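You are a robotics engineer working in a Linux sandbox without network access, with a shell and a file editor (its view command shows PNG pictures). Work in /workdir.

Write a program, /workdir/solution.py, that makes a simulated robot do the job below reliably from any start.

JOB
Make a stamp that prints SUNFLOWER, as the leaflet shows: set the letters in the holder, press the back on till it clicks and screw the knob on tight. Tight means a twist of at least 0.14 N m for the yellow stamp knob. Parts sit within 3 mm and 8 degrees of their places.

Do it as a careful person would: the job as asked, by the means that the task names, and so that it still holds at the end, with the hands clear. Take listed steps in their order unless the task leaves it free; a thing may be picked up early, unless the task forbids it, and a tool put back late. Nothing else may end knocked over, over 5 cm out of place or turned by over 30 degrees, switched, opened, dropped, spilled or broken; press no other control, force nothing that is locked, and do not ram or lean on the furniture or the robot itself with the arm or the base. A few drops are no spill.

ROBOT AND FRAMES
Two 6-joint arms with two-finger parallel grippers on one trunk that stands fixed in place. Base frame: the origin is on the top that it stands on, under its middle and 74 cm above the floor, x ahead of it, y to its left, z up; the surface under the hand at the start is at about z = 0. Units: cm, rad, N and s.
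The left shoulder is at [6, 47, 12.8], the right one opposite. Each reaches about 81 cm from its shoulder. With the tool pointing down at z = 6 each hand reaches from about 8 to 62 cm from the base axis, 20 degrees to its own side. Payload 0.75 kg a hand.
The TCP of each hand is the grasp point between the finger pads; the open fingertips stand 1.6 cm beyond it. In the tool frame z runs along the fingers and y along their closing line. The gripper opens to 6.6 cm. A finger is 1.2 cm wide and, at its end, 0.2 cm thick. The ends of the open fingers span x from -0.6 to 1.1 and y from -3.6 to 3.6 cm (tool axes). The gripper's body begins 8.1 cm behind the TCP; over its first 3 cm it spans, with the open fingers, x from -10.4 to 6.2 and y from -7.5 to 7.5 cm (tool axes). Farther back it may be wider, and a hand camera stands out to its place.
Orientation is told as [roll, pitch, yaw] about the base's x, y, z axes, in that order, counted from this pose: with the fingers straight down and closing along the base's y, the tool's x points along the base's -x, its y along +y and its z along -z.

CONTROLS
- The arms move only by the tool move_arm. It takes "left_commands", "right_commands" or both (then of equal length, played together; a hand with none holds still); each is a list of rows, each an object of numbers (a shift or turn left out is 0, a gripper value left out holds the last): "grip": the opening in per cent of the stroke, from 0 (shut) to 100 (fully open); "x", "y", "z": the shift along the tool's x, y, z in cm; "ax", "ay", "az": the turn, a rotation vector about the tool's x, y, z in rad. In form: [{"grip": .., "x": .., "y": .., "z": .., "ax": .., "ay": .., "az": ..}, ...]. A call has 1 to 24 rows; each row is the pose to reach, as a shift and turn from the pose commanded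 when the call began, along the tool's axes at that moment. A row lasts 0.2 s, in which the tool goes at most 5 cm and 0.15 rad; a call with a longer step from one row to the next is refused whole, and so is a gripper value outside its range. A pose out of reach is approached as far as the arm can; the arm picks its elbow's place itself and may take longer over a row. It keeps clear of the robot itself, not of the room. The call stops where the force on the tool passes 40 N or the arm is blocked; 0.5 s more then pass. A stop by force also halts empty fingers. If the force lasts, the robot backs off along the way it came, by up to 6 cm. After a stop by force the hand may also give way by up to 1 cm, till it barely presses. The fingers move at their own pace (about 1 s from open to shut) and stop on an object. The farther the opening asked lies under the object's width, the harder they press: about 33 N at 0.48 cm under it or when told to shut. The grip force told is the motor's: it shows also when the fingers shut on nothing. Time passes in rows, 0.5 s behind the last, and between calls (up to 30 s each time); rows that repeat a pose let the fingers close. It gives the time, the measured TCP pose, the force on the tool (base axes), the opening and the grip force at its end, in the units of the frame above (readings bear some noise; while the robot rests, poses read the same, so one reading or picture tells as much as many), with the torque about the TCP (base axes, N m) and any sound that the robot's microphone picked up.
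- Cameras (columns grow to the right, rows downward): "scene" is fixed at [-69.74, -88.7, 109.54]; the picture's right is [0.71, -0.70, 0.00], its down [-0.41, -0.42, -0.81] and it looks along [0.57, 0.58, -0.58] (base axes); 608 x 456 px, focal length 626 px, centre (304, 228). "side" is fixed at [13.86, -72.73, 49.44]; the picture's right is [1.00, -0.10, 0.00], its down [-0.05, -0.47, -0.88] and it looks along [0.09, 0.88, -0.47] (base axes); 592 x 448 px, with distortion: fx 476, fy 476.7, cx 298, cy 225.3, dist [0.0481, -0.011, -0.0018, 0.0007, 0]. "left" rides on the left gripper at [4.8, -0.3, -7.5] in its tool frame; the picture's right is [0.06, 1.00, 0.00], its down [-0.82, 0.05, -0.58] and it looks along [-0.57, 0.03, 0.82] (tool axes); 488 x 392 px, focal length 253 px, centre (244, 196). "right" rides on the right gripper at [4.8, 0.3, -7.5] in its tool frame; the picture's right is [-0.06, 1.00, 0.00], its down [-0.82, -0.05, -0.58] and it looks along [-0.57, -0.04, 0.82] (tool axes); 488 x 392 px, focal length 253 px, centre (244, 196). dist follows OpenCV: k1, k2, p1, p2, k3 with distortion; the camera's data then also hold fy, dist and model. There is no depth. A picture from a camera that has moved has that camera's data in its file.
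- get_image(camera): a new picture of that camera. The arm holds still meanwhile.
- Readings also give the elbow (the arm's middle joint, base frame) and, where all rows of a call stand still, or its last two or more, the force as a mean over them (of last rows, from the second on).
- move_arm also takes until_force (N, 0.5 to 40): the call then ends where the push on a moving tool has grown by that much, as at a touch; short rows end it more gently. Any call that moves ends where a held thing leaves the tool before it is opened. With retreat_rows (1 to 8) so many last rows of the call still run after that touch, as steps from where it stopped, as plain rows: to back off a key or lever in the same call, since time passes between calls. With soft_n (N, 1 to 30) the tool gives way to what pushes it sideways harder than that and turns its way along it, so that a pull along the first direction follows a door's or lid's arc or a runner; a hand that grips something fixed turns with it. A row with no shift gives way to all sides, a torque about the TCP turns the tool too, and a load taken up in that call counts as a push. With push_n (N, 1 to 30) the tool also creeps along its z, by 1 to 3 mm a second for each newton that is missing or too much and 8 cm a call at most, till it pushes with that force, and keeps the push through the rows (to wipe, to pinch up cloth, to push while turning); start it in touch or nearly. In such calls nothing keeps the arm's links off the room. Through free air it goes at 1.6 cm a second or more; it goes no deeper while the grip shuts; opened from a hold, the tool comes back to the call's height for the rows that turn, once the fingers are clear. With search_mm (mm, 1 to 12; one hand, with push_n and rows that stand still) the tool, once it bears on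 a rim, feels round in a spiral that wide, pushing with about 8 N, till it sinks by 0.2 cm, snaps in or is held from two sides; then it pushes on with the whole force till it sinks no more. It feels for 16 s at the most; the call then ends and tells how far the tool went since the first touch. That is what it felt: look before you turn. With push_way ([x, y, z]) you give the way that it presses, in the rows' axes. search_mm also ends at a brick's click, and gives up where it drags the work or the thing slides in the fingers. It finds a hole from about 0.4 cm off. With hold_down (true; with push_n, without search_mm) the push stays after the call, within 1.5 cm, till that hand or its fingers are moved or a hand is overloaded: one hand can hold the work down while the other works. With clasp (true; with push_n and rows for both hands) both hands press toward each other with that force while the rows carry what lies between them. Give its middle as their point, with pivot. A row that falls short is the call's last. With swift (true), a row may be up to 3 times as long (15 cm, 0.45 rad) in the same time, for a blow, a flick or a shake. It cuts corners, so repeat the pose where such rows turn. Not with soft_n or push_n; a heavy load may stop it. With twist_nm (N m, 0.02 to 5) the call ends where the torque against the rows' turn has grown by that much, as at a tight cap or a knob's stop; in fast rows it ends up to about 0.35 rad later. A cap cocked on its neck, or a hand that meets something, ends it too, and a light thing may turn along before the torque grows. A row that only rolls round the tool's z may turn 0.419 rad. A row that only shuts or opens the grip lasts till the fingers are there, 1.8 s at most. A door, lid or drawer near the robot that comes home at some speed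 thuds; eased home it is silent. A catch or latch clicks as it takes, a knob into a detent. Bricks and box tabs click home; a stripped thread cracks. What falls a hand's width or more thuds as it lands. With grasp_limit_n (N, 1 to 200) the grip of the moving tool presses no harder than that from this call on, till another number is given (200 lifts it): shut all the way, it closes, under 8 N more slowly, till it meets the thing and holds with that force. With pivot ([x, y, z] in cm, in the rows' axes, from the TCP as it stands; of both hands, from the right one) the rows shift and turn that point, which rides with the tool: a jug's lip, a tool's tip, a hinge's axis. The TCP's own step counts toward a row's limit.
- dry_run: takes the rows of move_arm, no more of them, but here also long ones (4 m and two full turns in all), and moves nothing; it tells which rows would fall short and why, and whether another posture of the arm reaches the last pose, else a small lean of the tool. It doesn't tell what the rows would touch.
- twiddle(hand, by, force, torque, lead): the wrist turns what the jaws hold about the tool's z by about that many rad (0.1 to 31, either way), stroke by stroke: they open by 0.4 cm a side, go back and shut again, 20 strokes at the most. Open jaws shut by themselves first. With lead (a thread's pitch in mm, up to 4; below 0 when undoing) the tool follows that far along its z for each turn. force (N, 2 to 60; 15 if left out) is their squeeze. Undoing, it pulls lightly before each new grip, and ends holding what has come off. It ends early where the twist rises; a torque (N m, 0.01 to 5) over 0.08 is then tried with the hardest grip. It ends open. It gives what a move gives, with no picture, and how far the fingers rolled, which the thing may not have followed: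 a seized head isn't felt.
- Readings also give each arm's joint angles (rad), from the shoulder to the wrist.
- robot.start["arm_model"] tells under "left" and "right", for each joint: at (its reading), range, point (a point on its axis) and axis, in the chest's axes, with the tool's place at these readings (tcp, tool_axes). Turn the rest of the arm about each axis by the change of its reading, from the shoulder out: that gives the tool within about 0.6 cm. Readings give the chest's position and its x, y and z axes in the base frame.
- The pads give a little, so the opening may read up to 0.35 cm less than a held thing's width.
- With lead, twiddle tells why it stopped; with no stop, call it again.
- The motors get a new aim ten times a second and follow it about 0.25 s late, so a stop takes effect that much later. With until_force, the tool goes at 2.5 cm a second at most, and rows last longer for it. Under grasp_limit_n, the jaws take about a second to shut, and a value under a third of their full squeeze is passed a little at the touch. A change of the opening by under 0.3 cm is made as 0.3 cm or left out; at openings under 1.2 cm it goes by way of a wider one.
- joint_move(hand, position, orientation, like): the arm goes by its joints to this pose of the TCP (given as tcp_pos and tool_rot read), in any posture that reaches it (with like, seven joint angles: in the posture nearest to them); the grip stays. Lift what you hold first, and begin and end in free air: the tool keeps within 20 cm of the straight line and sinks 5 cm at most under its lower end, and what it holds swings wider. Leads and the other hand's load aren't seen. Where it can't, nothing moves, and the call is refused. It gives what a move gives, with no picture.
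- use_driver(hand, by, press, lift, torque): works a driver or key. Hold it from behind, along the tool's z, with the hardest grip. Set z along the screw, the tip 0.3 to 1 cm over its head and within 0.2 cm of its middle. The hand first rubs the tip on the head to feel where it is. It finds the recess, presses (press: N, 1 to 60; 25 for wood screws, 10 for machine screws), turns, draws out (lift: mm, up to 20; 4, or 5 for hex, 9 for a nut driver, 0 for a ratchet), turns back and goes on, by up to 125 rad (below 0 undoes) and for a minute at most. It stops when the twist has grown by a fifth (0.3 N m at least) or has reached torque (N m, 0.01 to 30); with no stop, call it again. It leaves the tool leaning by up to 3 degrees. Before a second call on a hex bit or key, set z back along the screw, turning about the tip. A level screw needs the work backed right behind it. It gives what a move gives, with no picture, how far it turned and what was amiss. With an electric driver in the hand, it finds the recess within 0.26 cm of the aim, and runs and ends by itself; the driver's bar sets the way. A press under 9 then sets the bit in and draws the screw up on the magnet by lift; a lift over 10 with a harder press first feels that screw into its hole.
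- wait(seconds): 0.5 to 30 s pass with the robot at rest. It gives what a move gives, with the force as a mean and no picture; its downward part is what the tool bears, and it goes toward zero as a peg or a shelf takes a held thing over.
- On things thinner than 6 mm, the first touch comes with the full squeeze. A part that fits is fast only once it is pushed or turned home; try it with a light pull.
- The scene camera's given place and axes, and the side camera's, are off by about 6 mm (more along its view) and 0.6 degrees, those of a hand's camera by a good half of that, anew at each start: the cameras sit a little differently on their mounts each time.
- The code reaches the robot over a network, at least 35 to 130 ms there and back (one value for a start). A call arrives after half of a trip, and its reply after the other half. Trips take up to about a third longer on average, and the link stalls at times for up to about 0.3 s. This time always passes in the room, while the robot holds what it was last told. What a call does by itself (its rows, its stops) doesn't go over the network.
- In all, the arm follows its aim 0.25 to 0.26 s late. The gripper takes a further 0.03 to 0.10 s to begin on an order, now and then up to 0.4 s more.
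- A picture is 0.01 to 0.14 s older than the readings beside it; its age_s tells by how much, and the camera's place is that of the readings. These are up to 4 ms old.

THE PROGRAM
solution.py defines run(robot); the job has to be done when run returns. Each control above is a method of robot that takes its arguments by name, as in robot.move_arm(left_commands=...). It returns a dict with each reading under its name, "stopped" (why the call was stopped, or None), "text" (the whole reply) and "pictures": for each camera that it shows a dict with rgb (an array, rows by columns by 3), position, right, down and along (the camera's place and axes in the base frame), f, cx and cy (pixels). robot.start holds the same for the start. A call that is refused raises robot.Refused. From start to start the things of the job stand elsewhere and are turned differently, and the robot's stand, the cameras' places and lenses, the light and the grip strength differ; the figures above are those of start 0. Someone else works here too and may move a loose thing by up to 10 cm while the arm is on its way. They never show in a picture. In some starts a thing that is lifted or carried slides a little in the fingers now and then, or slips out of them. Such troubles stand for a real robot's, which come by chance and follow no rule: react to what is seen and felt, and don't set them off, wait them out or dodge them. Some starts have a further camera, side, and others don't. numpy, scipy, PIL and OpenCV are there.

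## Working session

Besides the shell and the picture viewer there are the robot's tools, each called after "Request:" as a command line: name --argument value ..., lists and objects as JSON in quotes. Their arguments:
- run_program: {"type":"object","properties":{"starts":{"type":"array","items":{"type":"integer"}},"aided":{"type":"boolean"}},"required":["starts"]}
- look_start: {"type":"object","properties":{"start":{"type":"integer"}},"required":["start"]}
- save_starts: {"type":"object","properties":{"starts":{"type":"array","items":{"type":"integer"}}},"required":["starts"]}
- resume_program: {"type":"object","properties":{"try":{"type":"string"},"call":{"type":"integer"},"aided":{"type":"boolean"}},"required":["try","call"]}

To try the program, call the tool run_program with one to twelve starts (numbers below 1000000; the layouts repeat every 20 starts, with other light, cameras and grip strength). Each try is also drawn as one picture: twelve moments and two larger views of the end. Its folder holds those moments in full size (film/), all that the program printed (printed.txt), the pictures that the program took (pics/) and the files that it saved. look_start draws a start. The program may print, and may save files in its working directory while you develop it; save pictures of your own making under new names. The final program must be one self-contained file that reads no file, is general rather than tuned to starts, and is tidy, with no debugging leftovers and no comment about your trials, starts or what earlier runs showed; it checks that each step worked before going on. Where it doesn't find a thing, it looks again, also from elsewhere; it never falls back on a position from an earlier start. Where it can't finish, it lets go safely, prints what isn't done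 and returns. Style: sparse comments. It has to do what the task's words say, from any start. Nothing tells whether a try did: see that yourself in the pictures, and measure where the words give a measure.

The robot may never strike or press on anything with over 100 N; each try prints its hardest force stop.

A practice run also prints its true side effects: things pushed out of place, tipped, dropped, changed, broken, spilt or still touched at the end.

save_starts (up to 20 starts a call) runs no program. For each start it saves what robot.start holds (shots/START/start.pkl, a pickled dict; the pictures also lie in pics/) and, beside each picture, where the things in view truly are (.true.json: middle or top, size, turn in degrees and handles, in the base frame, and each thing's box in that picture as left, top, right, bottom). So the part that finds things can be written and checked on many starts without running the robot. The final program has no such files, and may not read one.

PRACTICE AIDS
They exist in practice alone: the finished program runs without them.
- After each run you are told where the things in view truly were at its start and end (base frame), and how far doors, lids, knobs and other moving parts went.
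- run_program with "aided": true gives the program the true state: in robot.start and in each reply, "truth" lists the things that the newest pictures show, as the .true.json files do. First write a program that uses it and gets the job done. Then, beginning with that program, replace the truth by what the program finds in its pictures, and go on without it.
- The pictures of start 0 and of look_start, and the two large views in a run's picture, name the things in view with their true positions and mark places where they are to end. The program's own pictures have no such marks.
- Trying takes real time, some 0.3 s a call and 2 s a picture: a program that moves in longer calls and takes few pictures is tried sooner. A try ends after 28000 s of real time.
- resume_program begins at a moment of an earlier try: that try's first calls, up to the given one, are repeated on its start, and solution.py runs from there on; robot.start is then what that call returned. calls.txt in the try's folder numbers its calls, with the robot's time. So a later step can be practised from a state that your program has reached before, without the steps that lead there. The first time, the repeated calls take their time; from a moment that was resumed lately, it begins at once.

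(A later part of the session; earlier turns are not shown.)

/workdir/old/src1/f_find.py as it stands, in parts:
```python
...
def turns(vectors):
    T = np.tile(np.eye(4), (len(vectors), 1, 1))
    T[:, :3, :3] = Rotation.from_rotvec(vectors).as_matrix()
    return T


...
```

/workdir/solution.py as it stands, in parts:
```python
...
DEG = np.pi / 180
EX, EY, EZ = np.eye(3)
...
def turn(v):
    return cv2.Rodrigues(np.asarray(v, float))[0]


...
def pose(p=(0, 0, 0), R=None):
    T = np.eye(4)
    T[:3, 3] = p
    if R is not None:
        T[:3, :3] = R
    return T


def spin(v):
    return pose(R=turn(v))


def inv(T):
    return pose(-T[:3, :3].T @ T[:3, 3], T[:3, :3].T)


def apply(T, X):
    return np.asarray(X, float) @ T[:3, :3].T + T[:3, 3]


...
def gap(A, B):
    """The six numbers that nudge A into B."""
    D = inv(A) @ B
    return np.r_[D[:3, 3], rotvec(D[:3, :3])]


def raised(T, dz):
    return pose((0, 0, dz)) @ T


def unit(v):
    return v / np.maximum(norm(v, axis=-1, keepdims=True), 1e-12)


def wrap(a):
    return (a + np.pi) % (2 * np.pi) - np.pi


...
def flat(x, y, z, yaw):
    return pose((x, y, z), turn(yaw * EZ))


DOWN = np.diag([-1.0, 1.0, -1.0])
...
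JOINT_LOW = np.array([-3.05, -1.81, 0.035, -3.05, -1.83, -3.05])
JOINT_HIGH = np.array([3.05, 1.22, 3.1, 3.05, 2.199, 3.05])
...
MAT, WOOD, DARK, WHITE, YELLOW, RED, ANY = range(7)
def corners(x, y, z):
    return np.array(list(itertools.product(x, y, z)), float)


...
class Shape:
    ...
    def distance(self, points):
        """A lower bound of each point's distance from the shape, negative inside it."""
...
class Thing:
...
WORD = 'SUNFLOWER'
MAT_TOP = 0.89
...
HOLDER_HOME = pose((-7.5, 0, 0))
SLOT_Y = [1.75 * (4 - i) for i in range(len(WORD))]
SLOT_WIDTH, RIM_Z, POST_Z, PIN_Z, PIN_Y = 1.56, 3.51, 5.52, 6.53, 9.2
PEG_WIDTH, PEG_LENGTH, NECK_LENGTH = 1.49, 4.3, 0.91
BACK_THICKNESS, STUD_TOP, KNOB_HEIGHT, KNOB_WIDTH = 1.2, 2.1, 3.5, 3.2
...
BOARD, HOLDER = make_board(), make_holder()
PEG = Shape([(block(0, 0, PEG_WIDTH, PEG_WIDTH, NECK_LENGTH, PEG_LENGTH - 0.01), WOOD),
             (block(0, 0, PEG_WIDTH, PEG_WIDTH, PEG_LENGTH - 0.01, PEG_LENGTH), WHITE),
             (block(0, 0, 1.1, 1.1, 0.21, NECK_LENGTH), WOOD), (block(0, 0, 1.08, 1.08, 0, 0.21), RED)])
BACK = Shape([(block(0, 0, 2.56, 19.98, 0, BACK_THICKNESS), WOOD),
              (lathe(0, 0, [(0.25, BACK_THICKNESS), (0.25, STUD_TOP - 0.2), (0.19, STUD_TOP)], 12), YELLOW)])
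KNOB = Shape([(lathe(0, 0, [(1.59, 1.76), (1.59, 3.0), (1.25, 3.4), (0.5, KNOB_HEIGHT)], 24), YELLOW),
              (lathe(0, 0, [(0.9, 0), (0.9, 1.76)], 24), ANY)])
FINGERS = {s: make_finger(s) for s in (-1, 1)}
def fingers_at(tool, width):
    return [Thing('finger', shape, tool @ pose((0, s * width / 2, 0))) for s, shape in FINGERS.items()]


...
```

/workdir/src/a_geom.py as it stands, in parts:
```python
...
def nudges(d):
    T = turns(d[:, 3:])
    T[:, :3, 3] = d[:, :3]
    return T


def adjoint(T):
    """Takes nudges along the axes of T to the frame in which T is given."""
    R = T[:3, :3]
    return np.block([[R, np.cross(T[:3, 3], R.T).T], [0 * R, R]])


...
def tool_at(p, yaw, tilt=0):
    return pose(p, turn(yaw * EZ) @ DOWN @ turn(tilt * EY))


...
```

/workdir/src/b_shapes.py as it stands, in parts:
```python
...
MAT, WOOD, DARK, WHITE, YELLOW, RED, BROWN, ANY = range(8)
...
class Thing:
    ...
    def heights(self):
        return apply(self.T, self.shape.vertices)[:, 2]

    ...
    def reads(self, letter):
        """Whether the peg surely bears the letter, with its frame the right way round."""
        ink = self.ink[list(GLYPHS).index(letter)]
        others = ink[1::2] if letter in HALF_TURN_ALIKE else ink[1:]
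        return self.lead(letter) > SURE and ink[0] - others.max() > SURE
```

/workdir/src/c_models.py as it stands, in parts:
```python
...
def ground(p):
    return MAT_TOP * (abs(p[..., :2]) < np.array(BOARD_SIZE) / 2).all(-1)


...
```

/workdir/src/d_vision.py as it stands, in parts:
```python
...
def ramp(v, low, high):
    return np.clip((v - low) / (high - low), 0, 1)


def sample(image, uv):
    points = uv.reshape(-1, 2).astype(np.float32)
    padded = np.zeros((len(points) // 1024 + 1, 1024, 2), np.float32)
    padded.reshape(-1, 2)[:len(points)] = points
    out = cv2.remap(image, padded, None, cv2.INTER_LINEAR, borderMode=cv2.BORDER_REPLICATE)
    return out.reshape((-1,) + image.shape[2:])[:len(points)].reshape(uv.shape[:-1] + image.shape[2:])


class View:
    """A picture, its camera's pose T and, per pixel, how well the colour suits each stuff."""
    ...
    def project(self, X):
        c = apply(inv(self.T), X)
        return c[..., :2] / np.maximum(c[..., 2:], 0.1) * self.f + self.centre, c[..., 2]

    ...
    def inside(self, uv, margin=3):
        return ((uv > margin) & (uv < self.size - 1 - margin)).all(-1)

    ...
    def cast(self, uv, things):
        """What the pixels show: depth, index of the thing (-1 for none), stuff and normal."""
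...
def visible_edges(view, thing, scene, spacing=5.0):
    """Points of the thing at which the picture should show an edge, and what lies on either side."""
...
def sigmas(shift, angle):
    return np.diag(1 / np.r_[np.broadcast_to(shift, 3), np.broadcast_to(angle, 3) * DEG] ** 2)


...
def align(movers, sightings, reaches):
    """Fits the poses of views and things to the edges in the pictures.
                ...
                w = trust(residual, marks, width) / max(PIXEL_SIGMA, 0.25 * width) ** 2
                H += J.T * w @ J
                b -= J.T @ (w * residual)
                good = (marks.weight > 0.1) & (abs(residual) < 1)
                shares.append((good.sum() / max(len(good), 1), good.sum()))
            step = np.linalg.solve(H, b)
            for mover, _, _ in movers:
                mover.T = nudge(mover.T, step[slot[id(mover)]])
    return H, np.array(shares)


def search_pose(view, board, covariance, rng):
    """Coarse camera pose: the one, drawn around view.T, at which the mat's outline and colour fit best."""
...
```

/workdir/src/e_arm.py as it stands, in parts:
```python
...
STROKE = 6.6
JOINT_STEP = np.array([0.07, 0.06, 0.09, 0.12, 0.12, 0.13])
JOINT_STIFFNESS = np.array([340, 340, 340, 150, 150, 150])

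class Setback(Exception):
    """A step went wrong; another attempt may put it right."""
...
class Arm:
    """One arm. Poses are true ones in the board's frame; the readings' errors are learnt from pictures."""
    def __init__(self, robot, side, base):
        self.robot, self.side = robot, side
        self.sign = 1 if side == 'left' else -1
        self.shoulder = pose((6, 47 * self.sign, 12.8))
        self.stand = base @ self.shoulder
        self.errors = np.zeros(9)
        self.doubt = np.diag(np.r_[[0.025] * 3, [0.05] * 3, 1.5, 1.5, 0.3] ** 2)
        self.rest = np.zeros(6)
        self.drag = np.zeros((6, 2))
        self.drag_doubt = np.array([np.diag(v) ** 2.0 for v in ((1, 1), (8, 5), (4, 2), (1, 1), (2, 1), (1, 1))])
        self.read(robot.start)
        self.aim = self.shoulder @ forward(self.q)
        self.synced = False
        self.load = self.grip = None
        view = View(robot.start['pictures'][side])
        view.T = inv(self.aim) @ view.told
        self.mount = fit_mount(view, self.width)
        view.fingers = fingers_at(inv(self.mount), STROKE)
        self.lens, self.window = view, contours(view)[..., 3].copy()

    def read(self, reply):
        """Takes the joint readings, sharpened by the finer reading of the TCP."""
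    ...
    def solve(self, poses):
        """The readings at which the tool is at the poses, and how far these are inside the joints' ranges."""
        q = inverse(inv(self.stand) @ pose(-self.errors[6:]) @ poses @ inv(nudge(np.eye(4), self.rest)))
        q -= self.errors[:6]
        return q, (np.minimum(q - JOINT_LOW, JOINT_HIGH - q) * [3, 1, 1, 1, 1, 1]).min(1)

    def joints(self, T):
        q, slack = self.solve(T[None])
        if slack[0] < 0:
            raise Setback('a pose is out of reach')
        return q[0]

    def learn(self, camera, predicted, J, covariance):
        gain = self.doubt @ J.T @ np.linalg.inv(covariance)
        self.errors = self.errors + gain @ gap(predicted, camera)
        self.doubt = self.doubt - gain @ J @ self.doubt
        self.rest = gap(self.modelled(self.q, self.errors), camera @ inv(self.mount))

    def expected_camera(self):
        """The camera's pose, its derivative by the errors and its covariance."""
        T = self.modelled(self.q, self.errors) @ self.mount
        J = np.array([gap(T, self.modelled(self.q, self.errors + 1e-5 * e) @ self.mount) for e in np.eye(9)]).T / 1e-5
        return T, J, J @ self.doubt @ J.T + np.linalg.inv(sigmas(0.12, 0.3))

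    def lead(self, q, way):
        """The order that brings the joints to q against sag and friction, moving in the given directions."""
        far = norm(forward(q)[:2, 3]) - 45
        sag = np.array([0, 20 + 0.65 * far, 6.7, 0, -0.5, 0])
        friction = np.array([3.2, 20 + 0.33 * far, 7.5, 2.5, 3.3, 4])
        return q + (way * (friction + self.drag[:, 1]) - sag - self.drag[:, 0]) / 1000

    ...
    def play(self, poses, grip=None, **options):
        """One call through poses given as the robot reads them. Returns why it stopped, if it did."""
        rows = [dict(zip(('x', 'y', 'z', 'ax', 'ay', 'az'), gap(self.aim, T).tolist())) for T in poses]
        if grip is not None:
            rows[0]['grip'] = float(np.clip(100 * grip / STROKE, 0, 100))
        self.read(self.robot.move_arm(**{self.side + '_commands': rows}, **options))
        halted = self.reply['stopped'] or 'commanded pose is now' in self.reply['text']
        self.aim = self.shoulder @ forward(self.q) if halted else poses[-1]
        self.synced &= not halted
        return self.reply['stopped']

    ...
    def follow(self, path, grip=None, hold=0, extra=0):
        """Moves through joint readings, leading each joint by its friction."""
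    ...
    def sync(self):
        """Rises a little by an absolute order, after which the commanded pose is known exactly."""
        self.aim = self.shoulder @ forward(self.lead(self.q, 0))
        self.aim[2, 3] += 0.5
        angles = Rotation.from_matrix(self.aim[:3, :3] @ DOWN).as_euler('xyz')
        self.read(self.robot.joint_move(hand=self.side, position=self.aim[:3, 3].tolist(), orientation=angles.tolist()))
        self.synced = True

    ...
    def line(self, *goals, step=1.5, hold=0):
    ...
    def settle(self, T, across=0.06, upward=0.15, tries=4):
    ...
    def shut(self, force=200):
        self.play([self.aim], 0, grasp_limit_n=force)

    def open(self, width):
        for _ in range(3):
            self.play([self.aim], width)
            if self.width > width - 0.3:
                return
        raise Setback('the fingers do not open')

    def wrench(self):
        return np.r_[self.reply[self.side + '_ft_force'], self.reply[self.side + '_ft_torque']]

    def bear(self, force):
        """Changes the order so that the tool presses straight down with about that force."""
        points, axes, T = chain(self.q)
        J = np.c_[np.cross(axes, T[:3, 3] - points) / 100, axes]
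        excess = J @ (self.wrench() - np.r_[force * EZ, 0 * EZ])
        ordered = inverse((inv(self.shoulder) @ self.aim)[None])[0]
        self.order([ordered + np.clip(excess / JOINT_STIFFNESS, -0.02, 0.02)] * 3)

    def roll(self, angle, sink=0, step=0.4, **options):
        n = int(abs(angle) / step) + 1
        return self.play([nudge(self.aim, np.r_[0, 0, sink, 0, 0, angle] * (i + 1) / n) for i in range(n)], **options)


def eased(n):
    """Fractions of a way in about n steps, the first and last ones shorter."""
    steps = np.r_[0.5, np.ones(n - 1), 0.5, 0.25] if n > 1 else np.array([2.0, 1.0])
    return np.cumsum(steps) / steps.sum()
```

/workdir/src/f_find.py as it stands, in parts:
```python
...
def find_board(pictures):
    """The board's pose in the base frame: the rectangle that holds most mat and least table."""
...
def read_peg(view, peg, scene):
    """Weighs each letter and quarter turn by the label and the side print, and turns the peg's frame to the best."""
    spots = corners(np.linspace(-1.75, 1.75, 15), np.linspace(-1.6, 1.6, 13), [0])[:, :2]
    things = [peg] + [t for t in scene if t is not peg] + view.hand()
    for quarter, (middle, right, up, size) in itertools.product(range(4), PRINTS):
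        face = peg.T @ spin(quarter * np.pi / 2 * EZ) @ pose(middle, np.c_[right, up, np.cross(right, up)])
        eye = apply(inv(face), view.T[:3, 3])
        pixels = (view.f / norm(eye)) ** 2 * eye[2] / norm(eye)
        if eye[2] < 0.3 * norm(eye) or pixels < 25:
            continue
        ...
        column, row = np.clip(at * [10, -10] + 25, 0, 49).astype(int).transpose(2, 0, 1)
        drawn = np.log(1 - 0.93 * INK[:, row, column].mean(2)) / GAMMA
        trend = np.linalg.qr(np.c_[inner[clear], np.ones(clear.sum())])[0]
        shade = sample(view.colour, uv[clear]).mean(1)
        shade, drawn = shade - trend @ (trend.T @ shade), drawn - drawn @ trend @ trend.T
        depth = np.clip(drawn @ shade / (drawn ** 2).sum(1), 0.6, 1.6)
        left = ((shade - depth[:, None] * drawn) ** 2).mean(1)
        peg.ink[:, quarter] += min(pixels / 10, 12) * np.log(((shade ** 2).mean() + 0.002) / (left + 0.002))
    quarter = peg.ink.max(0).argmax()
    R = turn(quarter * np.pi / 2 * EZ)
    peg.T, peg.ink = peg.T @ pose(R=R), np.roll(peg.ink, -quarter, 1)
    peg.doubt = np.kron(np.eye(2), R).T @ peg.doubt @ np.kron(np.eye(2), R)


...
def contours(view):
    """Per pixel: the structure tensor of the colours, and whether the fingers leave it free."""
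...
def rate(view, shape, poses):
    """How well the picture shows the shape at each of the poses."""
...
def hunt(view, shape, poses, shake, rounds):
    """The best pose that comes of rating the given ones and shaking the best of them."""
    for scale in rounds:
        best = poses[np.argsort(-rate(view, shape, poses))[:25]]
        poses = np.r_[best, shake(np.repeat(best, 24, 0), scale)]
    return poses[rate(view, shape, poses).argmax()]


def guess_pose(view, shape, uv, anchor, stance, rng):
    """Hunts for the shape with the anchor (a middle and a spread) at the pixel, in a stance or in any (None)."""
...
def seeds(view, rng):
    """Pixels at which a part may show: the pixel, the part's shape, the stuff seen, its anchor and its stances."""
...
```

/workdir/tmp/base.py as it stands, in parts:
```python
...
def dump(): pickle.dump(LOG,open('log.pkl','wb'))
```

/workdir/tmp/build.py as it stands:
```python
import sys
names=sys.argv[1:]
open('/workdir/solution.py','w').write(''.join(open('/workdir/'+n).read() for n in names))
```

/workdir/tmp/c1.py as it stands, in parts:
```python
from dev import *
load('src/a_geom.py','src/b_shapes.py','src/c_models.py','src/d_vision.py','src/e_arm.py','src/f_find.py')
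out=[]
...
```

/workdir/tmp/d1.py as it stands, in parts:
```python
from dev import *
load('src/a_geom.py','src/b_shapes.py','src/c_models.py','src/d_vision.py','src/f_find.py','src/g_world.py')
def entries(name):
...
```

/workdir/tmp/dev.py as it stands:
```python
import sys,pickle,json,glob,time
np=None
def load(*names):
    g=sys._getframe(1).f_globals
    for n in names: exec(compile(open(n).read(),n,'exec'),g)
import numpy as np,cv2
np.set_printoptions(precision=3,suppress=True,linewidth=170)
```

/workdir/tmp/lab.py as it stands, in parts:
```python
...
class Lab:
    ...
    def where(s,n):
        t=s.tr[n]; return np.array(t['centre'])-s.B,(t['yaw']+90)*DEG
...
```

```bash
cd /workdir; python - <<'E'
def sub(f,a,b):
    s=open(f).read(); assert s.count(a)==1,(f,a,s.count(a)); open(f,'w').write(s.replace(a,b))
f='src/e_arm.py'
sub(f,'''        halted = self.reply['stopped'] or 'commanded pose is now' in self.reply['text']
''','''        halted = 'commanded pose is now' in self.reply['text']
''')
sub(f,'''        self.synced &= not halted
''','''        self.synced &= not (halted or self.reply['stopped'])
''')
sub(f,'[340, 340, 340, 150, 150, 150]','[360, 360, 400, 140, 140, 140]')
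f='src/d_vision.py'
sub(f,'''    return H, np.array(shares)''','''    return H, np.array(shares)''')
E
cat > src/g_world.py <<'E'


# --------------------------------------------------------------- the world

def centred(grip, shape):
    """The pose in the tool's frame nearest to grip at which both pads lie flat on the shape."""
    closing = grip[1, :3]
    k = abs(closing).argmax()
    normal = unit(closing * (1, 1, 0)) if shape is KNOB and k < 2 else np.sign(closing[k]) * np.eye(3)[k]
    grip = pose(EZ) @ spin(np.cross(grip[:3, :3] @ normal, EY)) @ pose(-EZ) @ grip
    return pose(-apply(grip, shape.middle) * EY) @ grip


class World:
    """What the hand cameras have shown of the table."""

    def __init__(self, robot):
        self.robot, self.rng = robot, np.random.default_rng(0)
        self.base = inv(find_board(robot.start['pictures']))
        self.arms = [Arm(robot, side, self.base) for side in ('left', 'right')]
        self.board, self.holder = Thing(BOARD, np.eye(4)), Thing(HOLDER, HOLDER_HOME)
        self.leaflet = Thing(LEAFLET, np.eye(4))
        self.parts, self.hints = [], []
        self.cells = corners(np.arange(-33, 22, 3), np.arange(-54, 55, 3), [2])
        self.unseen = 1.0 * (abs(self.cells[:, :2] - (-4.5, 0)) < (19, 38)).all(1)
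        for arm in self.arms:
            self.look(arm, robot.start['pictures'][arm.side])

    def things(self):
        return [self.board, self.holder] + self.parts

    def furniture(self, arm):
        return [self.leaflet, Thing(TRUNK, pose(arm.errors[6:]) @ self.base)]

    def ceiling(self):
        """The height above which a hand and its load pass over everything."""
        standing = [t for t in self.things() if all(t is not arm.load for arm in self.arms)]
        return max(t.heights().max() for t in standing) + 1.3

    def lose(self, part):
        """Forgets a part, and marks the table around it for another search."""
        self.parts.remove(part)
        self.unseen += 3 * np.exp(-0.5 * (norm((self.cells - part.middle())[:, :2], axis=1) / 7) ** 2)

    def look(self, arm, picture=None):
        view = View(picture or self.robot.get_image(camera=arm.side)['pictures'][arm.side])
        view.fingers = fingers_at(inv(arm.mount), arm.width)
        if self.locate(arm, view):
            self.discover(view)
            for part in self.parts:
                if part.shape is PEG and not part.fitted:
                    R = read_peg(view, part, self.things())
                    if part is arm.load:
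                        arm.grip = arm.grip @ R
            uv, depth = view.project(self.cells)
            clear = view.cast(uv, self.things())[0] > depth - 1
            self.unseen *= 1 - sight(arm, view.T[None], self.cells, EZ, 34)[0] * np.where(clear, 0.95, 0.5)
        return view

    def locate(self, arm, view):
        """Fits the camera, then each known part, then all together. Returns whether the picture made sense."""
        expected, J, covariance = arm.expected_camera()
        camera = (view, expected, np.linalg.inv(covariance))
        fixed = [(view, t, self.things()) for t in (self.board, self.holder)]
        vague = np.trace(covariance[:3, :3])
        for widen in (1, 4, 16):
            view.T = expected
            if vague > 0.3 or widen > 1:
                view.T = search_pose(view, self.board, covariance * widen, self.rng)
            self.carry(arm, view)
            reaches = (8, 5, 3, 2) if vague * widen > 0.1 else (4, 2.5)
            share, count = align([(view, expected, camera[2] / widen)], fixed, reaches)[1][0]
            if share > 0.35 or count < 40 * share:
                break
        else:
            view.T = expected
            self.carry(arm, view)
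            return False
        self.carry(arm, view)
        holder = self.holder.T
        movers = [camera, (self.holder, HOLDER_HOME, sigmas((0.05, 0.05, 0.01), (0.1, 0.4, 0.3)))]
        movers += filter(None, [self.track(view, part) for part in list(self.parts) if part is not arm.load])
        H, shares = align(movers, [(view, t, self.things()) for t in [self.board] + [m[0] for m in movers[1:]]], (2, 1.5))
        doubts = np.linalg.inv(H)
        for i, (part, _, _) in enumerate(movers[2:], 2):
            part.doubt = doubts[6 * i:6 * i + 6, 6 * i:6 * i + 6]
        if shares[1, 1] < 25:
            self.holder.T = holder
        arm.learn(view.T, expected, J, covariance, shares[0, 1] > 60)
        if arm.load:
            self.track_load(arm, view)
        return True

    def carry(self, arm, view):
        if arm.load:
            arm.load.T = view.T @ inv(arm.mount) @ arm.grip

    def refit(self, view, part, doubt, astray):
        """Fits a part near its pose or, failing that, farther astray. Returns the share found and the prior used."""
        def shake(poses, scale):
            return poses @ nudges(self.rng.multivariate_normal(np.zeros(6), astray * scale ** 2, len(poses)))

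        start, results = part.T, []
        for prior in (doubt, doubt + astray):
            if results:
                part.T = hunt(view, part.shape, shake(np.tile(start, (1500, 1, 1)), 1), shake, (0.4, 0.2, 0.1))
            mover = (part, part.T, np.linalg.inv(prior))
            share, count = align([mover], [(view, part, self.things())], (3, 2, 1.5))[1][0]
            results.append((share * min(count / 8, 1) - 0.1 * len(results), part.T, mover))
            if results[-1][0] > 0.7:
                break
        share, part.T, mover = max(results, key=lambda result: result[0])
        return share, mover

    def track(self, view, part):
        uv, depth = view.project(part.middle())
        if not view.inside(uv, -part.shape.radius * view.f / max(depth, 1)):
            return None
        expected = len(visible_edges(view, part, self.things(), 3.0).points)
        if expected < 14:
            return None
        before = part.T
        drift = part.drift(0.03, 0.3) if part.fitted else part.drift(0.1, 3.5 / part.shape.radius)
        share, mover = self.refit(view, part, part.doubt + drift, 16 * drift + 4 * part.doubt)
        if share > 0.5:
            part.nearest = min(part.nearest, norm(part.middle() - view.T[:3, 3]))
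            return mover
        part.T = before
        if expected >= 25 and share < (0.2 if part.fitted else 0.4):
            self.lose(part)
        return None

    def track_load(self, arm, view):
        part = arm.load
        arm.grip = centred(arm.grip, part.shape)
        self.carry(arm, view)
        A = adjoint(inv(arm.grip) @ pose(EZ))
        doubt, astray = (A @ np.linalg.inv(sigmas((shift, 0.02, shift), (0.5, angle, 0.5))) @ A.T
                         for shift, angle in ((0.12, 2), (0.5, 15)))
        share, _ = self.refit(view, part, doubt, astray)
        arm.grip_seen = share > 0.45
        if arm.grip_seen:
            arm.grip = arm.mount @ inv(view.T) @ part.T
        self.carry(arm, view)

    def discover(self, view):
        backs = 0
        for uv, shape, stuff, anchor, stances in seeds(view, self.rng):
            around = uv + 1.5 * corners((-1, 0, 1), (-1, 0, 1), [0])[:, :2]
            _, which, seen, _ = view.cast(around, self.things() + [self.leaflet])
            twins = [part for part in self.parts if part.shape is shape and shape is not PEG]
            if ((which < 0) | (which > 1) | (which == 1) & (seen == ANY) | (seen == BROWN) & (stuff != WHITE)).any():
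                continue
            backs += shape is BACK
            if shape is BACK and backs > 2 or any(t.fitted or t in [a.load for a in self.arms] for t in twins):
                continue
            part = self.identify(view, shape, uv, anchor, stances)
            if part:
                self.parts = [p for p in self.parts if p not in twins] + [part]

    def identify(self, view, shape, uv, anchor, stances):
        """The part that explains a seed, if one does. Likelier stances are favoured."""
        found = []
        for rank, stance in enumerate(stances + (None,)):
            T = guess_pose(view, shape, uv, anchor, stance, self.rng)
            if T is None:
                continue
            part = Thing(shape, T, stance is not None and shape is not BACK)
            prior = (part, T, np.linalg.inv(part.drift(0.5, 15 / shape.radius)))
            H, [(share, count)] = align([prior], [(view, part, self.things())], (3, 2, 1.5))
            part.doubt, part.nearest = np.linalg.inv(H), norm(part.middle() - view.T[:3, 3])
            score = rate(view, shape, part.T[None])[0]
            apart = min(part.distance(t) for t in self.things())
            grounded = part.resting or -0.3 < apart < 0.5
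            fits = share > 0.65 and count >= 14 and score > 12 and apart > -0.3 and grounded
            found.append((fits, score + 10 * share - 2.5 * rank, part))
            if fits and share > 0.8 and part.resting:
                break
        fits, merit, part = max(found, key=lambda entry: entry[:2], default=(False, 0, None))
        if not fits and merit > 10 and all(norm(part.middle() - p) > 3 for _, _, p in self.hints):
            self.hints.append((merit, shape, part.middle()))
        return part if fits else None


def sight(arm, cameras, points, normals, near):
    """How well the arm's camera, at each of its poses, would show each point; near is the distance wanted."""
    lens = arm.lens
    rays = points - cameras[:, None, :3, 3]
    c = rays @ cameras[:, :3, :3]
    uv = (c[..., :2] / np.maximum(c[..., 2:], 0.1) * lens.f + lens.centre).clip(-9, 999)
    facing = -(unit(rays) * normals).sum(2)
    return sample(arm.window, uv) * ramp(norm(rays, axis=2), near + 4, near - 6) * ramp(facing, 0.2, 0.7)
E
cat > src/h_plan.py <<'E'


# ---------------------------------------------------------------- planning

LIFT = 7.0
QUARTERS = np.arange(4) * np.pi / 2
TWELFTHS = np.arange(12) * np.pi / 6
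Grasp = namedtuple('Grasp', 'T width cost final')


def make_grasps():
    """Per shape: tool poses in its frame, its width there, and whether it can be fitted when so held."""
    def at(z, yaw, tilt, depth, aside=-0.3):
        return tool_at(z * EZ, yaw, tilt * DEG) @ pose((aside, 0, depth - 1.6))

    tilts = range(-135, 136, 15)
    pegs = [Grasp(at(3.35 if abs(tilt) < 60 else 3, yaw, tilt, depth), PEG_WIDTH, 0.5 - depth,
                  abs(np.sin(yaw)) > 0.9 and -30 <= tilt <= 15)
            for yaw, tilt, depth in itertools.product(QUARTERS, tilts, (0.5, 0.25, 0))]
    pegs += [Grasp(pose((0, 0, PEG_LENGTH / 2)) @ spin(yaw * EZ) @ spin(side * np.pi / 2 * EX) @ at(0, flip, 0, 0.45),
                   PEG_LENGTH, 2, False) for yaw, side, flip in itertools.product(QUARTERS, [1], (0, np.pi))]
    backs = [Grasp(pose((0, y, 0)) @ at(0.3, yaw, tilt, depth), BACK_WIDTH, abs(y) - 2 * depth, y == 0 and abs(tilt) < 20)
             for yaw, tilt, depth, y in itertools.product(QUARTERS[1::2], range(-30, 31, 15), (0, -0.2), (0, -2, 2))]
    knobs = [Grasp(at(2.4, yaw, tilt, depth, 0), KNOB_WIDTH, 1.1 - depth, tilt == 0)
             for yaw, tilt, depth in itertools.product(TWELFTHS, tilts, (1.1, 0.6))]
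    return {PEG: pegs, BACK: backs, KNOB: knobs}


GRASPS = make_grasps()
HAND_POINTS = np.vstack([f.vertices + (0, s * 1.5, 0) for s, f in FINGERS.items()] + [PALM.vertices])


def strain(arm, tools):
    """How awkward the tool poses are for the arm; infinite where it cannot reach them and lift from them."""
    q, slack = arm.solve(tools)
    slack = np.minimum(slack, arm.solve(raised(tools, LIFT))[1])
    pitch = np.arcsin(tools[:, 2, 0].clip(-1, 1))
    cost = ((pitch + 10 * DEG) / (30 * DEG)) ** 2 + 8 * tools[:, 2, 1] ** 2 + 12 * np.maximum(0.3 - slack, 0)
    return np.where(slack > 0.06, cost + 0.1 * abs(q[:, 5]), np.inf)


def clearance(world, arm, tool, width, part):
    """The room left around the hand, beyond the margins that its body needs."""
    others = [t for t in world.things() if t is not part]
    fingers, palm = fingers_at(tool, width), Thing(PALM, tool)
    return min(min(f.distance(t) for f in fingers for t in others),
               min(palm.distance(t) for t in others) - 0.6,
               min(p.distance(t) for p in fingers + [palm] for t in world.furniture(arm)) - 1.2)


def room(world, part, T):
    """How far the part, put down at T, would be from all else."""
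    others = [Thing(FITTINGS, np.eye(4))] + [t for t in world.things()[1:] if t is not part]
    return min(Thing(part.shape, T).distance(t) for t in others)


def stopovers(world, part, around=(0, 0), count=24):
    """Free poses on the mat, standing and lying, at which a part may be put down."""
    lying = spin(np.pi / 2 * EY)
    stances = [np.eye(4)] if part.shape is BACK else [np.eye(4), lying] + [lying @ spin(np.pi / 2 * EZ)] * (part.shape is PEG)
    poses = []
    for _ in range(40 * count):
        x, y = np.clip(around + world.rng.normal(size=2) * (7, 10), (-13, -33), (11, 33))
        for stance in stances if len(poses) % 4 == 0 else stances[:1]:
            T = spin(world.rng.uniform(0, 2 * np.pi) * EZ) @ stance
            T[:3, 3] = (x, y, MAT_TOP) - apply(T, part.shape.middle) * (1, 1, 0) - apply(T, part.shape.vertices)[:, 2].min() * EZ
            if room(world, part, T) > 2.2:
                poses.append(T)
        if len(poses) >= 8 * count:
            break
    return poses


def plan(world, part, targets):
    """The first leg of the cheapest way to a target: the arm, the grasp, and a stopover or the target's index."""
    for stops in ([], stopovers(world, part)):
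        found = cheapest(world, part, stops, targets)
        if found and (stops or found[0] < 7):
            return found[1:]
    raise Setback('no way was found to grip and place it')


def cheapest(world, part, stops, targets):
    grasps, poses = GRASPS[part.shape], np.array([part.T] + stops + targets)
    first = 1 + len(stops)
    tools = poses[:, None] @ np.array([g.T for g in grasps])
    low = tools[..., 2, :3] @ HAND_POINTS.T + tools[..., 2, 3:]
    usable = (tools[..., 2, 2] < -0.45) & (low.min(2) > ground(tools[..., :3, 3]) - 0.3)
    usable[first:] &= [g.final for g in grasps]
    cost = np.full(usable.shape + (2,), np.inf)
    for a, arm in enumerate(world.arms):
        cost[usable, a] = strain(arm, tools[usable])
    cost[:first] += np.array([g.cost for g in grasps])[:, None]
    cost[1:first] += 3 * (poses[1:first, 2, 2] < 0.9)[:, None, None]
    checked = set()
    for _ in range(400):
        # Per number of legs left: the cost of arriving anywhere with each grasp and arm, and of going on from there.
        arrivals, left = [], np.where(np.arange(len(poses)) < first, np.inf, 0)
        for _ in range(3 if stops else 1):
            arrivals.append(cost + left[:, None, None])
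            left = np.minimum(left, (cost + arrivals[-1].min(0)).min((1, 2)) + 3)
        if np.isinf(left[0]):
            return None
        at, legs = 0, []
        while at < first:
            arrival = arrivals.pop()
            g, a = np.unravel_index((cost[at] + arrival.min(0)).argmin(), cost.shape[1:])
            legs.append((at, arrival[:, g, a].argmin(), g, a))
            at = legs[-1][1]
        fresh = {(p, g, a) for *ends, g, a in legs for p in ends} - checked
        if not fresh:
            _, to, g, a = legs[0]
            return left[0], world.arms[a], grasps[g], poses[to] if to < first else None, to - first
        checked |= fresh
        for p, g, a in fresh:
            free = clearance(world, world.arms[a], tools[p, g], grasps[g].width + 0.7, part)
            cost[p, g, a] += 6 * max(0.3 - free, 0) if free > 0.08 else np.inf
    return None


def route(world, arm, goal):
    """Joint readings from here to the goal, bowed upward or outward as far as it takes to pass clear."""
    held = [(arm.load.shape, arm.grip)] if arm.load else []
    bodies = [(f.shape, f.T) for f in fingers_at(np.eye(4), arm.width)] + [(PALM, np.eye(4))] + held
    points = np.vstack([apply(T, shape.vertices) for shape, T in bodies])
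    floor = min(world.ceiling(), *(apply(arm.tool(q), points)[:, 2].min() for q in (arm.q, goal))) - 0.3
    middle = (arm.q + goal) / 2
    inward = unit(np.array([-5, 25 * arm.sign, 0]) - arm.tool(middle)[:3, 3] * (1, 1, 0))
    for up, aside in sorted(itertools.product((0, 2, 5, 9, 14), (0, 5, 10, 18)), key=sum):
        q, slack = arm.solve((pose(up * EZ + aside * inward) @ arm.tool(middle))[None])
        bow = wrap(q[0] - middle) if up or aside else np.zeros(6)
        t = eased(int(np.max((abs(goal - arm.q) + 2.5 * abs(bow)) / JOINT_STEP)) + 1)[:, None]
        path = arm.q + (goal - arm.q) * t + 4 * t * (1 - t) * bow
        tools = [arm.tool(q) for q in path]
        if ((path > JOINT_LOW).all() and (path < JOINT_HIGH).all() or not (up or aside)) \
                and min(apply(T, points)[:, 2].min() for T in tools) > floor \
                and all(Thing(shape, tool @ T).distance(t) > 1 for tool in tools[1:-2:2] for shape, T in bodies
                        for t in world.furniture(arm)):
            return list(path)
    return None


def viewpoints(world, points, normals, weights, near):
    """Arms and joint readings from which the points show well, best first, with what they would gain."""
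    rng, n, found = world.rng, 1500, []
    for arm in world.arms:
        tools = (turns(rng.uniform(-np.pi, np.pi, (n, 1)) * EZ) @ pose(R=DOWN)
                 @ turns((rng.normal(size=(n, 3)) * (10, 18, 0)).clip(-40, 40) * DEG))
        rays = unit(np.c_[rng.uniform(-0.5, 0.5, n), rng.uniform(-0.6, 0, n), np.ones(n)])
        seen = apply(arm.mount, rays * near * rng.uniform(0.6, 0.95, (n, 1)))
        aims = points[rng.choice(len(points), n, p=weights / weights.sum())]
        tools[:, :3, 3] = aims - np.einsum('nij,nj->ni', tools[:, :3, :3], seen)
        q, slack = arm.solve(tools)
        good = (slack > 0.1) & ((tools[:, 2, :3] @ HAND_POINTS.T).min(1) + tools[:, 2, 3] > world.ceiling() + 0.5)
        gain = sight(arm, tools[good] @ arm.mount, points, normals, near) @ weights
        rows = (abs(q[good] - arm.q) / JOINT_STEP).max(1)
        found += [(g / (1 + r / 60), g, arm, T) for g, r, T in zip(gain, rows, tools[good])]
    for _, gain, arm, T in sorted(found, key=lambda entry: -entry[0])[:200]:
        if clearance(world, arm, T, STROKE, None) > 1:
            yield gain, arm, T
E
cat > src/i_job.py <<'E'


# ----------------------------------------------------------------- the job

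SLOT_DEPTH = RIM_Z - NECK_LENGTH - SEATED_Z
ROLL_END = 2.8
TIGHT = 0.33


class Job:
    def __init__(self, robot):
        self.world = World(robot)
        self.latched = self.tight = False

    # Moving and looking

    def travel(self, arm, T, grip=None):
        for other in self.world.arms:
            if other is not arm:
                self.park(other)
        self.swing(arm, T, grip)

    def swing(self, arm, T, grip=None):
        if not arm.synced:
            arm.sync()
        goal = arm.joints(T)
        path = route(self.world, arm, goal)
        if path is None:
            path = route(self.world, arm, arm.joints(self.world.base @ tool_at((34, 28 * arm.sign, 24), 0)))
            if path is not None:
                arm.swing(path)
                path = route(self.world, arm, goal)
        if path is None:
            raise Setback('no clear way for the arm')
        arm.swing(path, grip)

    def park(self, arm):
        T = self.world.base @ tool_at((34, 50 * arm.sign, 26), 0)
        if norm(arm.tool()[:3, 3] - T[:3, 3]) > 6:
            self.swing(arm, T)

    def above(self, arm, T):
        """T, raised till the hand and its load are over everything."""
        points = HAND_POINTS if not arm.load else np.r_[HAND_POINTS, apply(arm.grip, arm.load.shape.vertices)]
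        return raised(T, max(self.world.ceiling() - apply(T, points)[:, 2].min(), 0))

    def rise(self, arm):
        arm.line(self.above(arm, arm.tool()))

    def view(self, points, normals, weights, near, least):
        """Takes the most telling picture of the points, unless it would gain less than least."""
        for gain, arm, T in itertools.islice(viewpoints(self.world, points, normals, weights, near), 1):
            if gain >= least:
                self.travel(arm, T, STROKE)
                self.world.look(arm)
                return True
        return False

    def scan(self, least):
        world = self.world
        return self.view(world.cells, EZ, world.unseen + 1e-6, 34, least)

    def inspect(self, part):
        part.inspections += 1
        points = apply(part.T, [part.shape.middle, (0, 0, part.shape.vertices[:, 2].max())])
        self.view(points, np.array([EZ, part.T[:3, 2]]), np.array([1.0, 2.0]), 20, 0)

    def find(self, shape, letter=None):
        """The part, seen well enough to go for it. Looks closer, then farther afield, till it is."""
        world = self.world
        for _ in range(30):
            parts = [p for p in world.parts if p.shape is shape and not p.fitted]
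            if letter:
                parts = sorted((p for p in parts if p.lead(letter) > -SURE), key=lambda p: -p.lead(letter))
            for part in parts:
                plain = part.resting and part.T[2, 2] > 0.9
                if (plain or part.nearest < 22) and (not letter or part.reads(letter)):
                    return part
            unclear = [p for p in parts if p.inspections < 3]
            hints = sorted((h for h in world.hints if h[1] is shape), key=lambda h: -h[0])
            if unclear:
                self.inspect(unclear[0])
            elif self.scan(8):
                continue
            elif hints:
                point = hints[0][2]
                if all(norm(p.middle() - point) > 2 for p in world.parts):
                    self.view(point[None], EZ, np.ones(1), 20, 0)
                world.hints = [h for h in world.hints if norm(h[2] - point) > 3]
            elif not self.scan(2):
                world.unseen += 0.6
                for part in world.parts:
                    part.inspections = 0
        raise Setback('it was not found')

    # Picking up and putting down

    def pick(self, arm, part, grasp):
        world = self.world

        def recheck(planned):
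            world.look(arm)
            change = gap(planned, part.T @ grasp.T)
            if part not in world.parts or norm(change[:3]) > 1.5 or norm(change[3:]) > 0.3:
                raise Setback('it is not where it was seen')
            return part.T @ grasp.T

        T = part.T @ grasp.T
        opening = next((grasp.width + more for more in (1.4, 1.0)
                        if clearance(world, arm, T, grasp.width + more, part) > 0.25), grasp.width + 0.7)
        self.travel(arm, self.above(arm, T), opening)
        T = recheck(T)
        if clearance(world, arm, T, opening, part) < 0.03:
            raise Setback('there is no room for the fingers')
        astray = norm((arm.tool() - T)[:2, 3]) > 0.25
        arm.line(*[self.above(arm, T)] * int(astray), raised(T, 0.1), step=1)
        T = recheck(T)
        if norm((arm.tool() - T)[:3, 3]) > 0.7:
            raise Setback('the fingers did not get round it')
        arm.settle(T, 0.08, 0.12, 3)
        arm.shut()
        if not -0.45 < arm.width - grasp.width < 0.15:
            arm.open(opening)
            raise Setback('the grip missed it')
        arm.load, arm.grip = part, centred(inv(arm.tool()) @ part.T, part.shape)
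        self.rise(arm)
        self.watch(arm)

    def watch(self, arm):
        """Looks at the load and what lies under it."""
        self.world.look(arm)
        if arm.width < 0.8:
            raise Setback('it slipped out')

    def release(self, arm, resting):
        part = arm.load
        part.T, part.resting = arm.tool() @ arm.grip, False
        part.doubt = part.drift(0.15, 3)
        if resting is not None:
            part.T, part.resting, part.doubt = resting, True, 0 * part.doubt
        arm.open(min(arm.width + 0.9, STROKE))
        arm.load = None
        self.rise(arm)
        self.world.look(arm)

    def put_down(self, arm, T):
        part = arm.load
        self.travel(arm, self.above(arm, T @ inv(arm.grip)))
        self.watch(arm)
        if room(self.world, part, T) < 0.8 or clearance(self.world, arm, T @ inv(arm.grip), arm.width + 0.9, part) < 0:
            raise Setback('the place to put it down is not free')
        arm.line(raised(T, 0.6) @ inv(arm.grip), step=1.2)
        self.watch(arm)
        arm.line(raised(T, -0.08) @ inv(arm.grip), step=0.25, hold=1)
        self.release(arm, T)

    def recover(self):
        """Leaves both hands empty and clear of the table."""
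        world = self.world
        for arm in world.arms:
            if arm.load:
                arm.shut()
                if arm.width < 0.8:
                    arm.load.T = arm.tool() @ arm.grip
                    world.lose(arm.load)
                    arm.load = None
            self.rise(arm)
            if arm.load:
                self.watch(arm)
                self.put_down(arm, self.nearest_stop(arm))

    def nearest_stop(self, arm):
        part, here = arm.load, arm.tool()
        stops = np.array(stopovers(self.world, part, here[:2, 3]))
        tools = stops @ inv(arm.grip)
        cost = strain(arm, tools) + norm(tools[:, :3, 3] - here[:3, 3], axis=1) / 10 + 3 * (stops[:, 2, 2] < 0.9)
        for i in np.argsort(cost):
            if np.isfinite(cost[i]) and clearance(self.world, arm, tools[i], arm.width + 0.9, part) > 0.05:
                return stops[i]
        raise Setback('there is no place to put it down')

    def fetch(self, shape, letter, targets):
        """Gets the part into a hand that can fit it, by stopovers if need be. Returns the arm and the target."""
        for _ in range(5):
            part = self.find(shape, letter)
            arm, grasp, stop, index = plan(self.world, part, [self.world.holder.T @ T for T in targets])
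            self.pick(arm, part, grasp)
            if letter and not part.reads(letter):
                raise Setback('the peg in hand reads otherwise')
            if stop is None:
                return arm, targets[index]
            self.put_down(arm, stop)
        raise Setback('it cannot be brought within reach')

    # Fitting

    def lower(self, arm, target, height, across):
        """Brings the load to that height over its target (a function of nothing) and squarely above it."""
        def tool():
            return raised(target(), height) @ inv(arm.grip)

        astray = norm((arm.tool() - tool())[:2, 3]) > 0.15
        arm.line(*[raised(tool(), arm.tool()[2, 3] - tool()[2, 3])] * int(astray), tool(), step=0.8)
        self.watch(arm)
        if not arm.grip_seen or abs(self.height(arm, target) - height) > 0.6:
            raise Setback('it has shifted in the fingers')
        arm.settle(tool(), across, 0.15)

    def height(self, arm, target):
        return (arm.tool() @ arm.grip - target())[2, 3]

    def hover(self, arm, target):
        self.travel(arm, self.above(arm, target() @ inv(arm.grip)))
        self.watch(arm)
        if clearance(self.world, arm, raised(target(), 0.4) @ inv(arm.grip), arm.width + 0.7, arm.load) < 0:
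            raise Setback('there is no room for the fingers')

    def feel_in(self, arm, target, order, enough):
        """Pushes the load down to the ordered height, circling where it bears on a rim."""
        def tool(x=0, y=0):
            return pose((x, y, order)) @ target() @ inv(arm.grip)

        arm.line(tool(), step=0.25, hold=1)
        for radius in (0.12, 0.2, 0.3):
            if self.height(arm, target) < enough:
                return
            arm.follow([arm.joints(tool(radius * np.cos(a), radius * np.sin(a))) for a in TWELFTHS] + [arm.joints(tool())])
        if self.height(arm, target) >= enough:
            raise Setback('it does not go in')

    def seated(self, slot):
        return any(p.fitted and p.shape is PEG and abs(p.T[1, 3] - SLOT_Y[slot]) < 0.5 for p in self.world.parts)

    def set_letter(self, slot):
        world, letter = self.world, WORD[slot]
        places = [flat(0, SLOT_Y[slot], SEATED_Z, yaw) for yaw in (0, np.pi)[:1 + (letter in HALF_TURN_ALIKE)]]
        peg = self.find(PEG, letter)
        if not any(self.rests_at(peg, world.holder.T @ T) for T in places):
            arm, place = self.fetch(PEG, letter, places)
            peg = arm.load

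            def target():
                return world.holder.T @ place

            self.hover(arm, target)
            self.lower(arm, target, PEG_LENGTH + 0.3, 0.1)
            self.lower(arm, target, SLOT_DEPTH + 1.2, 0.08)
            arm.line(raised(target(), SLOT_DEPTH + 0.3) @ inv(arm.grip), step=0.35)
            arm.settle(raised(target(), SLOT_DEPTH + 0.3) @ inv(arm.grip), 0.04, 0.15)
            self.feel_in(arm, target, SLOT_DEPTH - 0.55, SLOT_DEPTH - 0.25)
            arm.line(raised(target(), 0.3) @ inv(arm.grip), step=0.3)
            self.release(arm, None)
        for T in places:
            if peg in world.parts and self.rests_at(peg, world.holder.T @ T):
                peg.T, peg.fitted, peg.resting, peg.doubt = world.holder.T @ T, True, True, 0 * peg.doubt
                return
        raise Setback('it is not down in its slot')

    def rests_at(self, part, T):
        miss = gap(T, part.T)
        return norm(miss[:2]) < 0.3 and abs(miss[2]) < 0.2 and norm(miss[3:]) < 8 * DEG

    def press_back(self):
        world = self.world
        arm, place = self.fetch(BACK, None, [flat(0, 0, POST_Z, yaw) for yaw in (0, np.pi)])
        back, pins = arm.load, PIN_Z - POST_Z

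        def target():
            return world.holder.T @ place

        self.hover(arm, target)
        self.lower(arm, target, pins + 0.35, 0.05)
        self.feel_in(arm, target, 0.1, 0.55)
        for force in (6, 12, 18, 23, 27, 30, 33, 33, 35):
            arm.bear(force)
            if 'snap' in arm.reply['text'] or 'click' in arm.reply['text']:
                self.latched = True
                break
        arm.bear(10)
        arm.bear(0)
        self.release(arm, None)
        if not self.latched:
            raise Setback('it did not click')
        back.T, back.fitted, back.resting, back.doubt = target(), True, True, 0 * back.doubt

    def screw_knob(self):
        world = self.world
        back = next(p for p in world.parts if p.shape is BACK)
        arm, _ = self.fetch(KNOB, None, [flat(0, 0, POST_Z + BACK_THICKNESS, yaw) for yaw in TWELFTHS])
        knob = arm.load
        stud = back.T @ pose(BACK_THICKNESS * EZ)
        q = arm.solve((stud @ inv(arm.grip))[None])[0][0]
        place = flat(0, 0, BACK_THICKNESS, q[5] + ROLL_END)

        def target():
            return back.T @ place

        self.hover(arm, target)
        self.lower(arm, target, STUD_TOP - BACK_THICKNESS + 0.35, 0.04)
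        for height in np.arange(0.8, 0.1, -0.15):
            arm.line(raised(target(), height) @ inv(arm.grip), hold=1)
            if self.height(arm, target) > height + 0.15:
                break
        knob.fitted, hold = True, arm.grip
        arm.load = None
        for _ in range(12):
            arm.shut(15)
            seated = arm.roll(ROLL_END - arm.q[5], 0.08, 0.25, twist_nm=0.09)
            self.regrip(arm, knob, target, hold)
            if seated and self.tighten(arm):
                self.tight = True
                break
        arm.open(KNOB_WIDTH + 1)
        self.rise(arm)
        world.look(arm)
        if not self.tight:
            raise Setback('it does not get tight')

    def regrip(self, arm, knob, target, hold):
        knob.T = arm.tool() @ hold
        arm.open(KNOB_WIDTH + 1)
        arm.roll(-ROLL_END - arm.q[5])
        self.world.look(arm)
        height = np.clip((knob.T - target())[2, 3], 0, 0.8)
        arm.settle(raised(target(), height) @ inv(hold), 0.08, 0.2)

    def tighten(self, arm):
        arm.shut()
        turned = 0
        while turned < 1:
            step = 0.015 if arm.wrench()[5] > 0.1 else 0.04
            arm.roll(step)
            turned += step
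            if arm.wrench()[5] > TIGHT:
                return True
        return False

    def next_step(self):
        if not self.latched:
            for slot, letter in enumerate(WORD):
                if not self.seated(slot):
                    return f'the letter {letter} is not set', functools.partial(self.set_letter, slot)
            return 'the back is not on', self.press_back
        return None if self.tight else ('the knob is not tight', self.screw_knob)

    def make(self):
        while self.scan(8):
            pass
        failures = {}
        while step := self.next_step():
            lack, do = step
            try:
                self.recover()
                do()
            except Setback as why:
                failures[lack] = failures.get(lack, 0) + 1
                if failures[lack] > 7:
                    raise Setback(f'{lack}: {why}')


def run(robot):
    job = Job(robot)
    try:
        job.make()
    except Setback as why:
        print('Not done:', why)
    for arm in job.world.arms:
        job.park(arm)
E
python - <<'E'
def sub(f,a,b):
    s=open(f).read(); assert s.count(a)==1,(f,a,s.count(a)); open(f,'w').write(s.replace(a,b))
f='/workdir/src/e_arm.py'
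sub(f,'''    def learn(self, camera, predicted, J, covariance):
        gain = self.doubt @ J.T @ np.linalg.inv(covariance)
        self.errors = self.errors + gain @ gap(predicted, camera)
        self.doubt = self.doubt - gain @ J @ self.doubt
''','''    def learn(self, camera, predicted, J, covariance, for_good):
        if for_good:
            gain = self.doubt @ J.T @ np.linalg.inv(covariance)
            self.errors = self.errors + gain @ gap(predicted, camera)
            self.doubt = self.doubt - gain @ J @ self.doubt
''')
sub(f,"self.load = self.grip = None\n","self.load, self.grip, self.grip_seen = None, None, False\n")
sub(f,"self.lens, self.window = view, contours(view)[..., 3].copy()","self.lens, self.window = view, cv2.blur(cv2.erode(contours(view)[..., 3], np.ones((21, 21))), (9, 9))")
f='/workdir/src/f_find.py'
sub(f,'''and turns the peg's frame to the best."""''','''and turns the peg's frame to the best."""''')
sub(f,'''    quarter = peg.ink.max(0).argmax()
    R = turn(quarter * np.pi / 2 * EZ)
    peg.T, peg.ink = peg.T @ pose(R=R), np.roll(peg.ink, -quarter, 1)
    peg.doubt = np.kron(np.eye(2), R).T @ peg.doubt @ np.kron(np.eye(2), R)
''','''    letter, quarter = np.unravel_index(peg.ink.argmax(), peg.ink.shape)
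    quarter %= 2 if list(GLYPHS)[letter] in HALF_TURN_ALIKE else 4
    R = spin(quarter * np.pi / 2 * EZ)
    peg.T, peg.ink, peg.doubt = peg.T @ R, np.roll(peg.ink, -quarter, 1), adjoint(R).T @ peg.doubt @ adjoint(R)
    return R
''')
E
cat > tmp/hook.py <<'E'


import pickle,time,sys,traceback
LOG=[]; OUT=open('log.txt','w'); NOW=[0.,0]; TR={}; T0=time.time()
def say(*a): print(f'{NOW[0]:6.1f} c{NOW[1]}',*[np.round(x,2).tolist() if isinstance(x,(np.ndarray,float)) else x for x in a],file=OUT,flush=True)
def truth(reply): return {t['name']:t for t in reply.get('truth',[])} if not isinstance(reply.get('truth'),dict) else {t['name']:t for t in reply['truth']['things']}
class Spy:
    def __init__(s,r): s.r=r; s.start=r.start; s.Refused=r.Refused; s.f=open('texts.txt','w'); TR.update(truth(r.start))
    def __getattr__(s,k):
        def call(**a):
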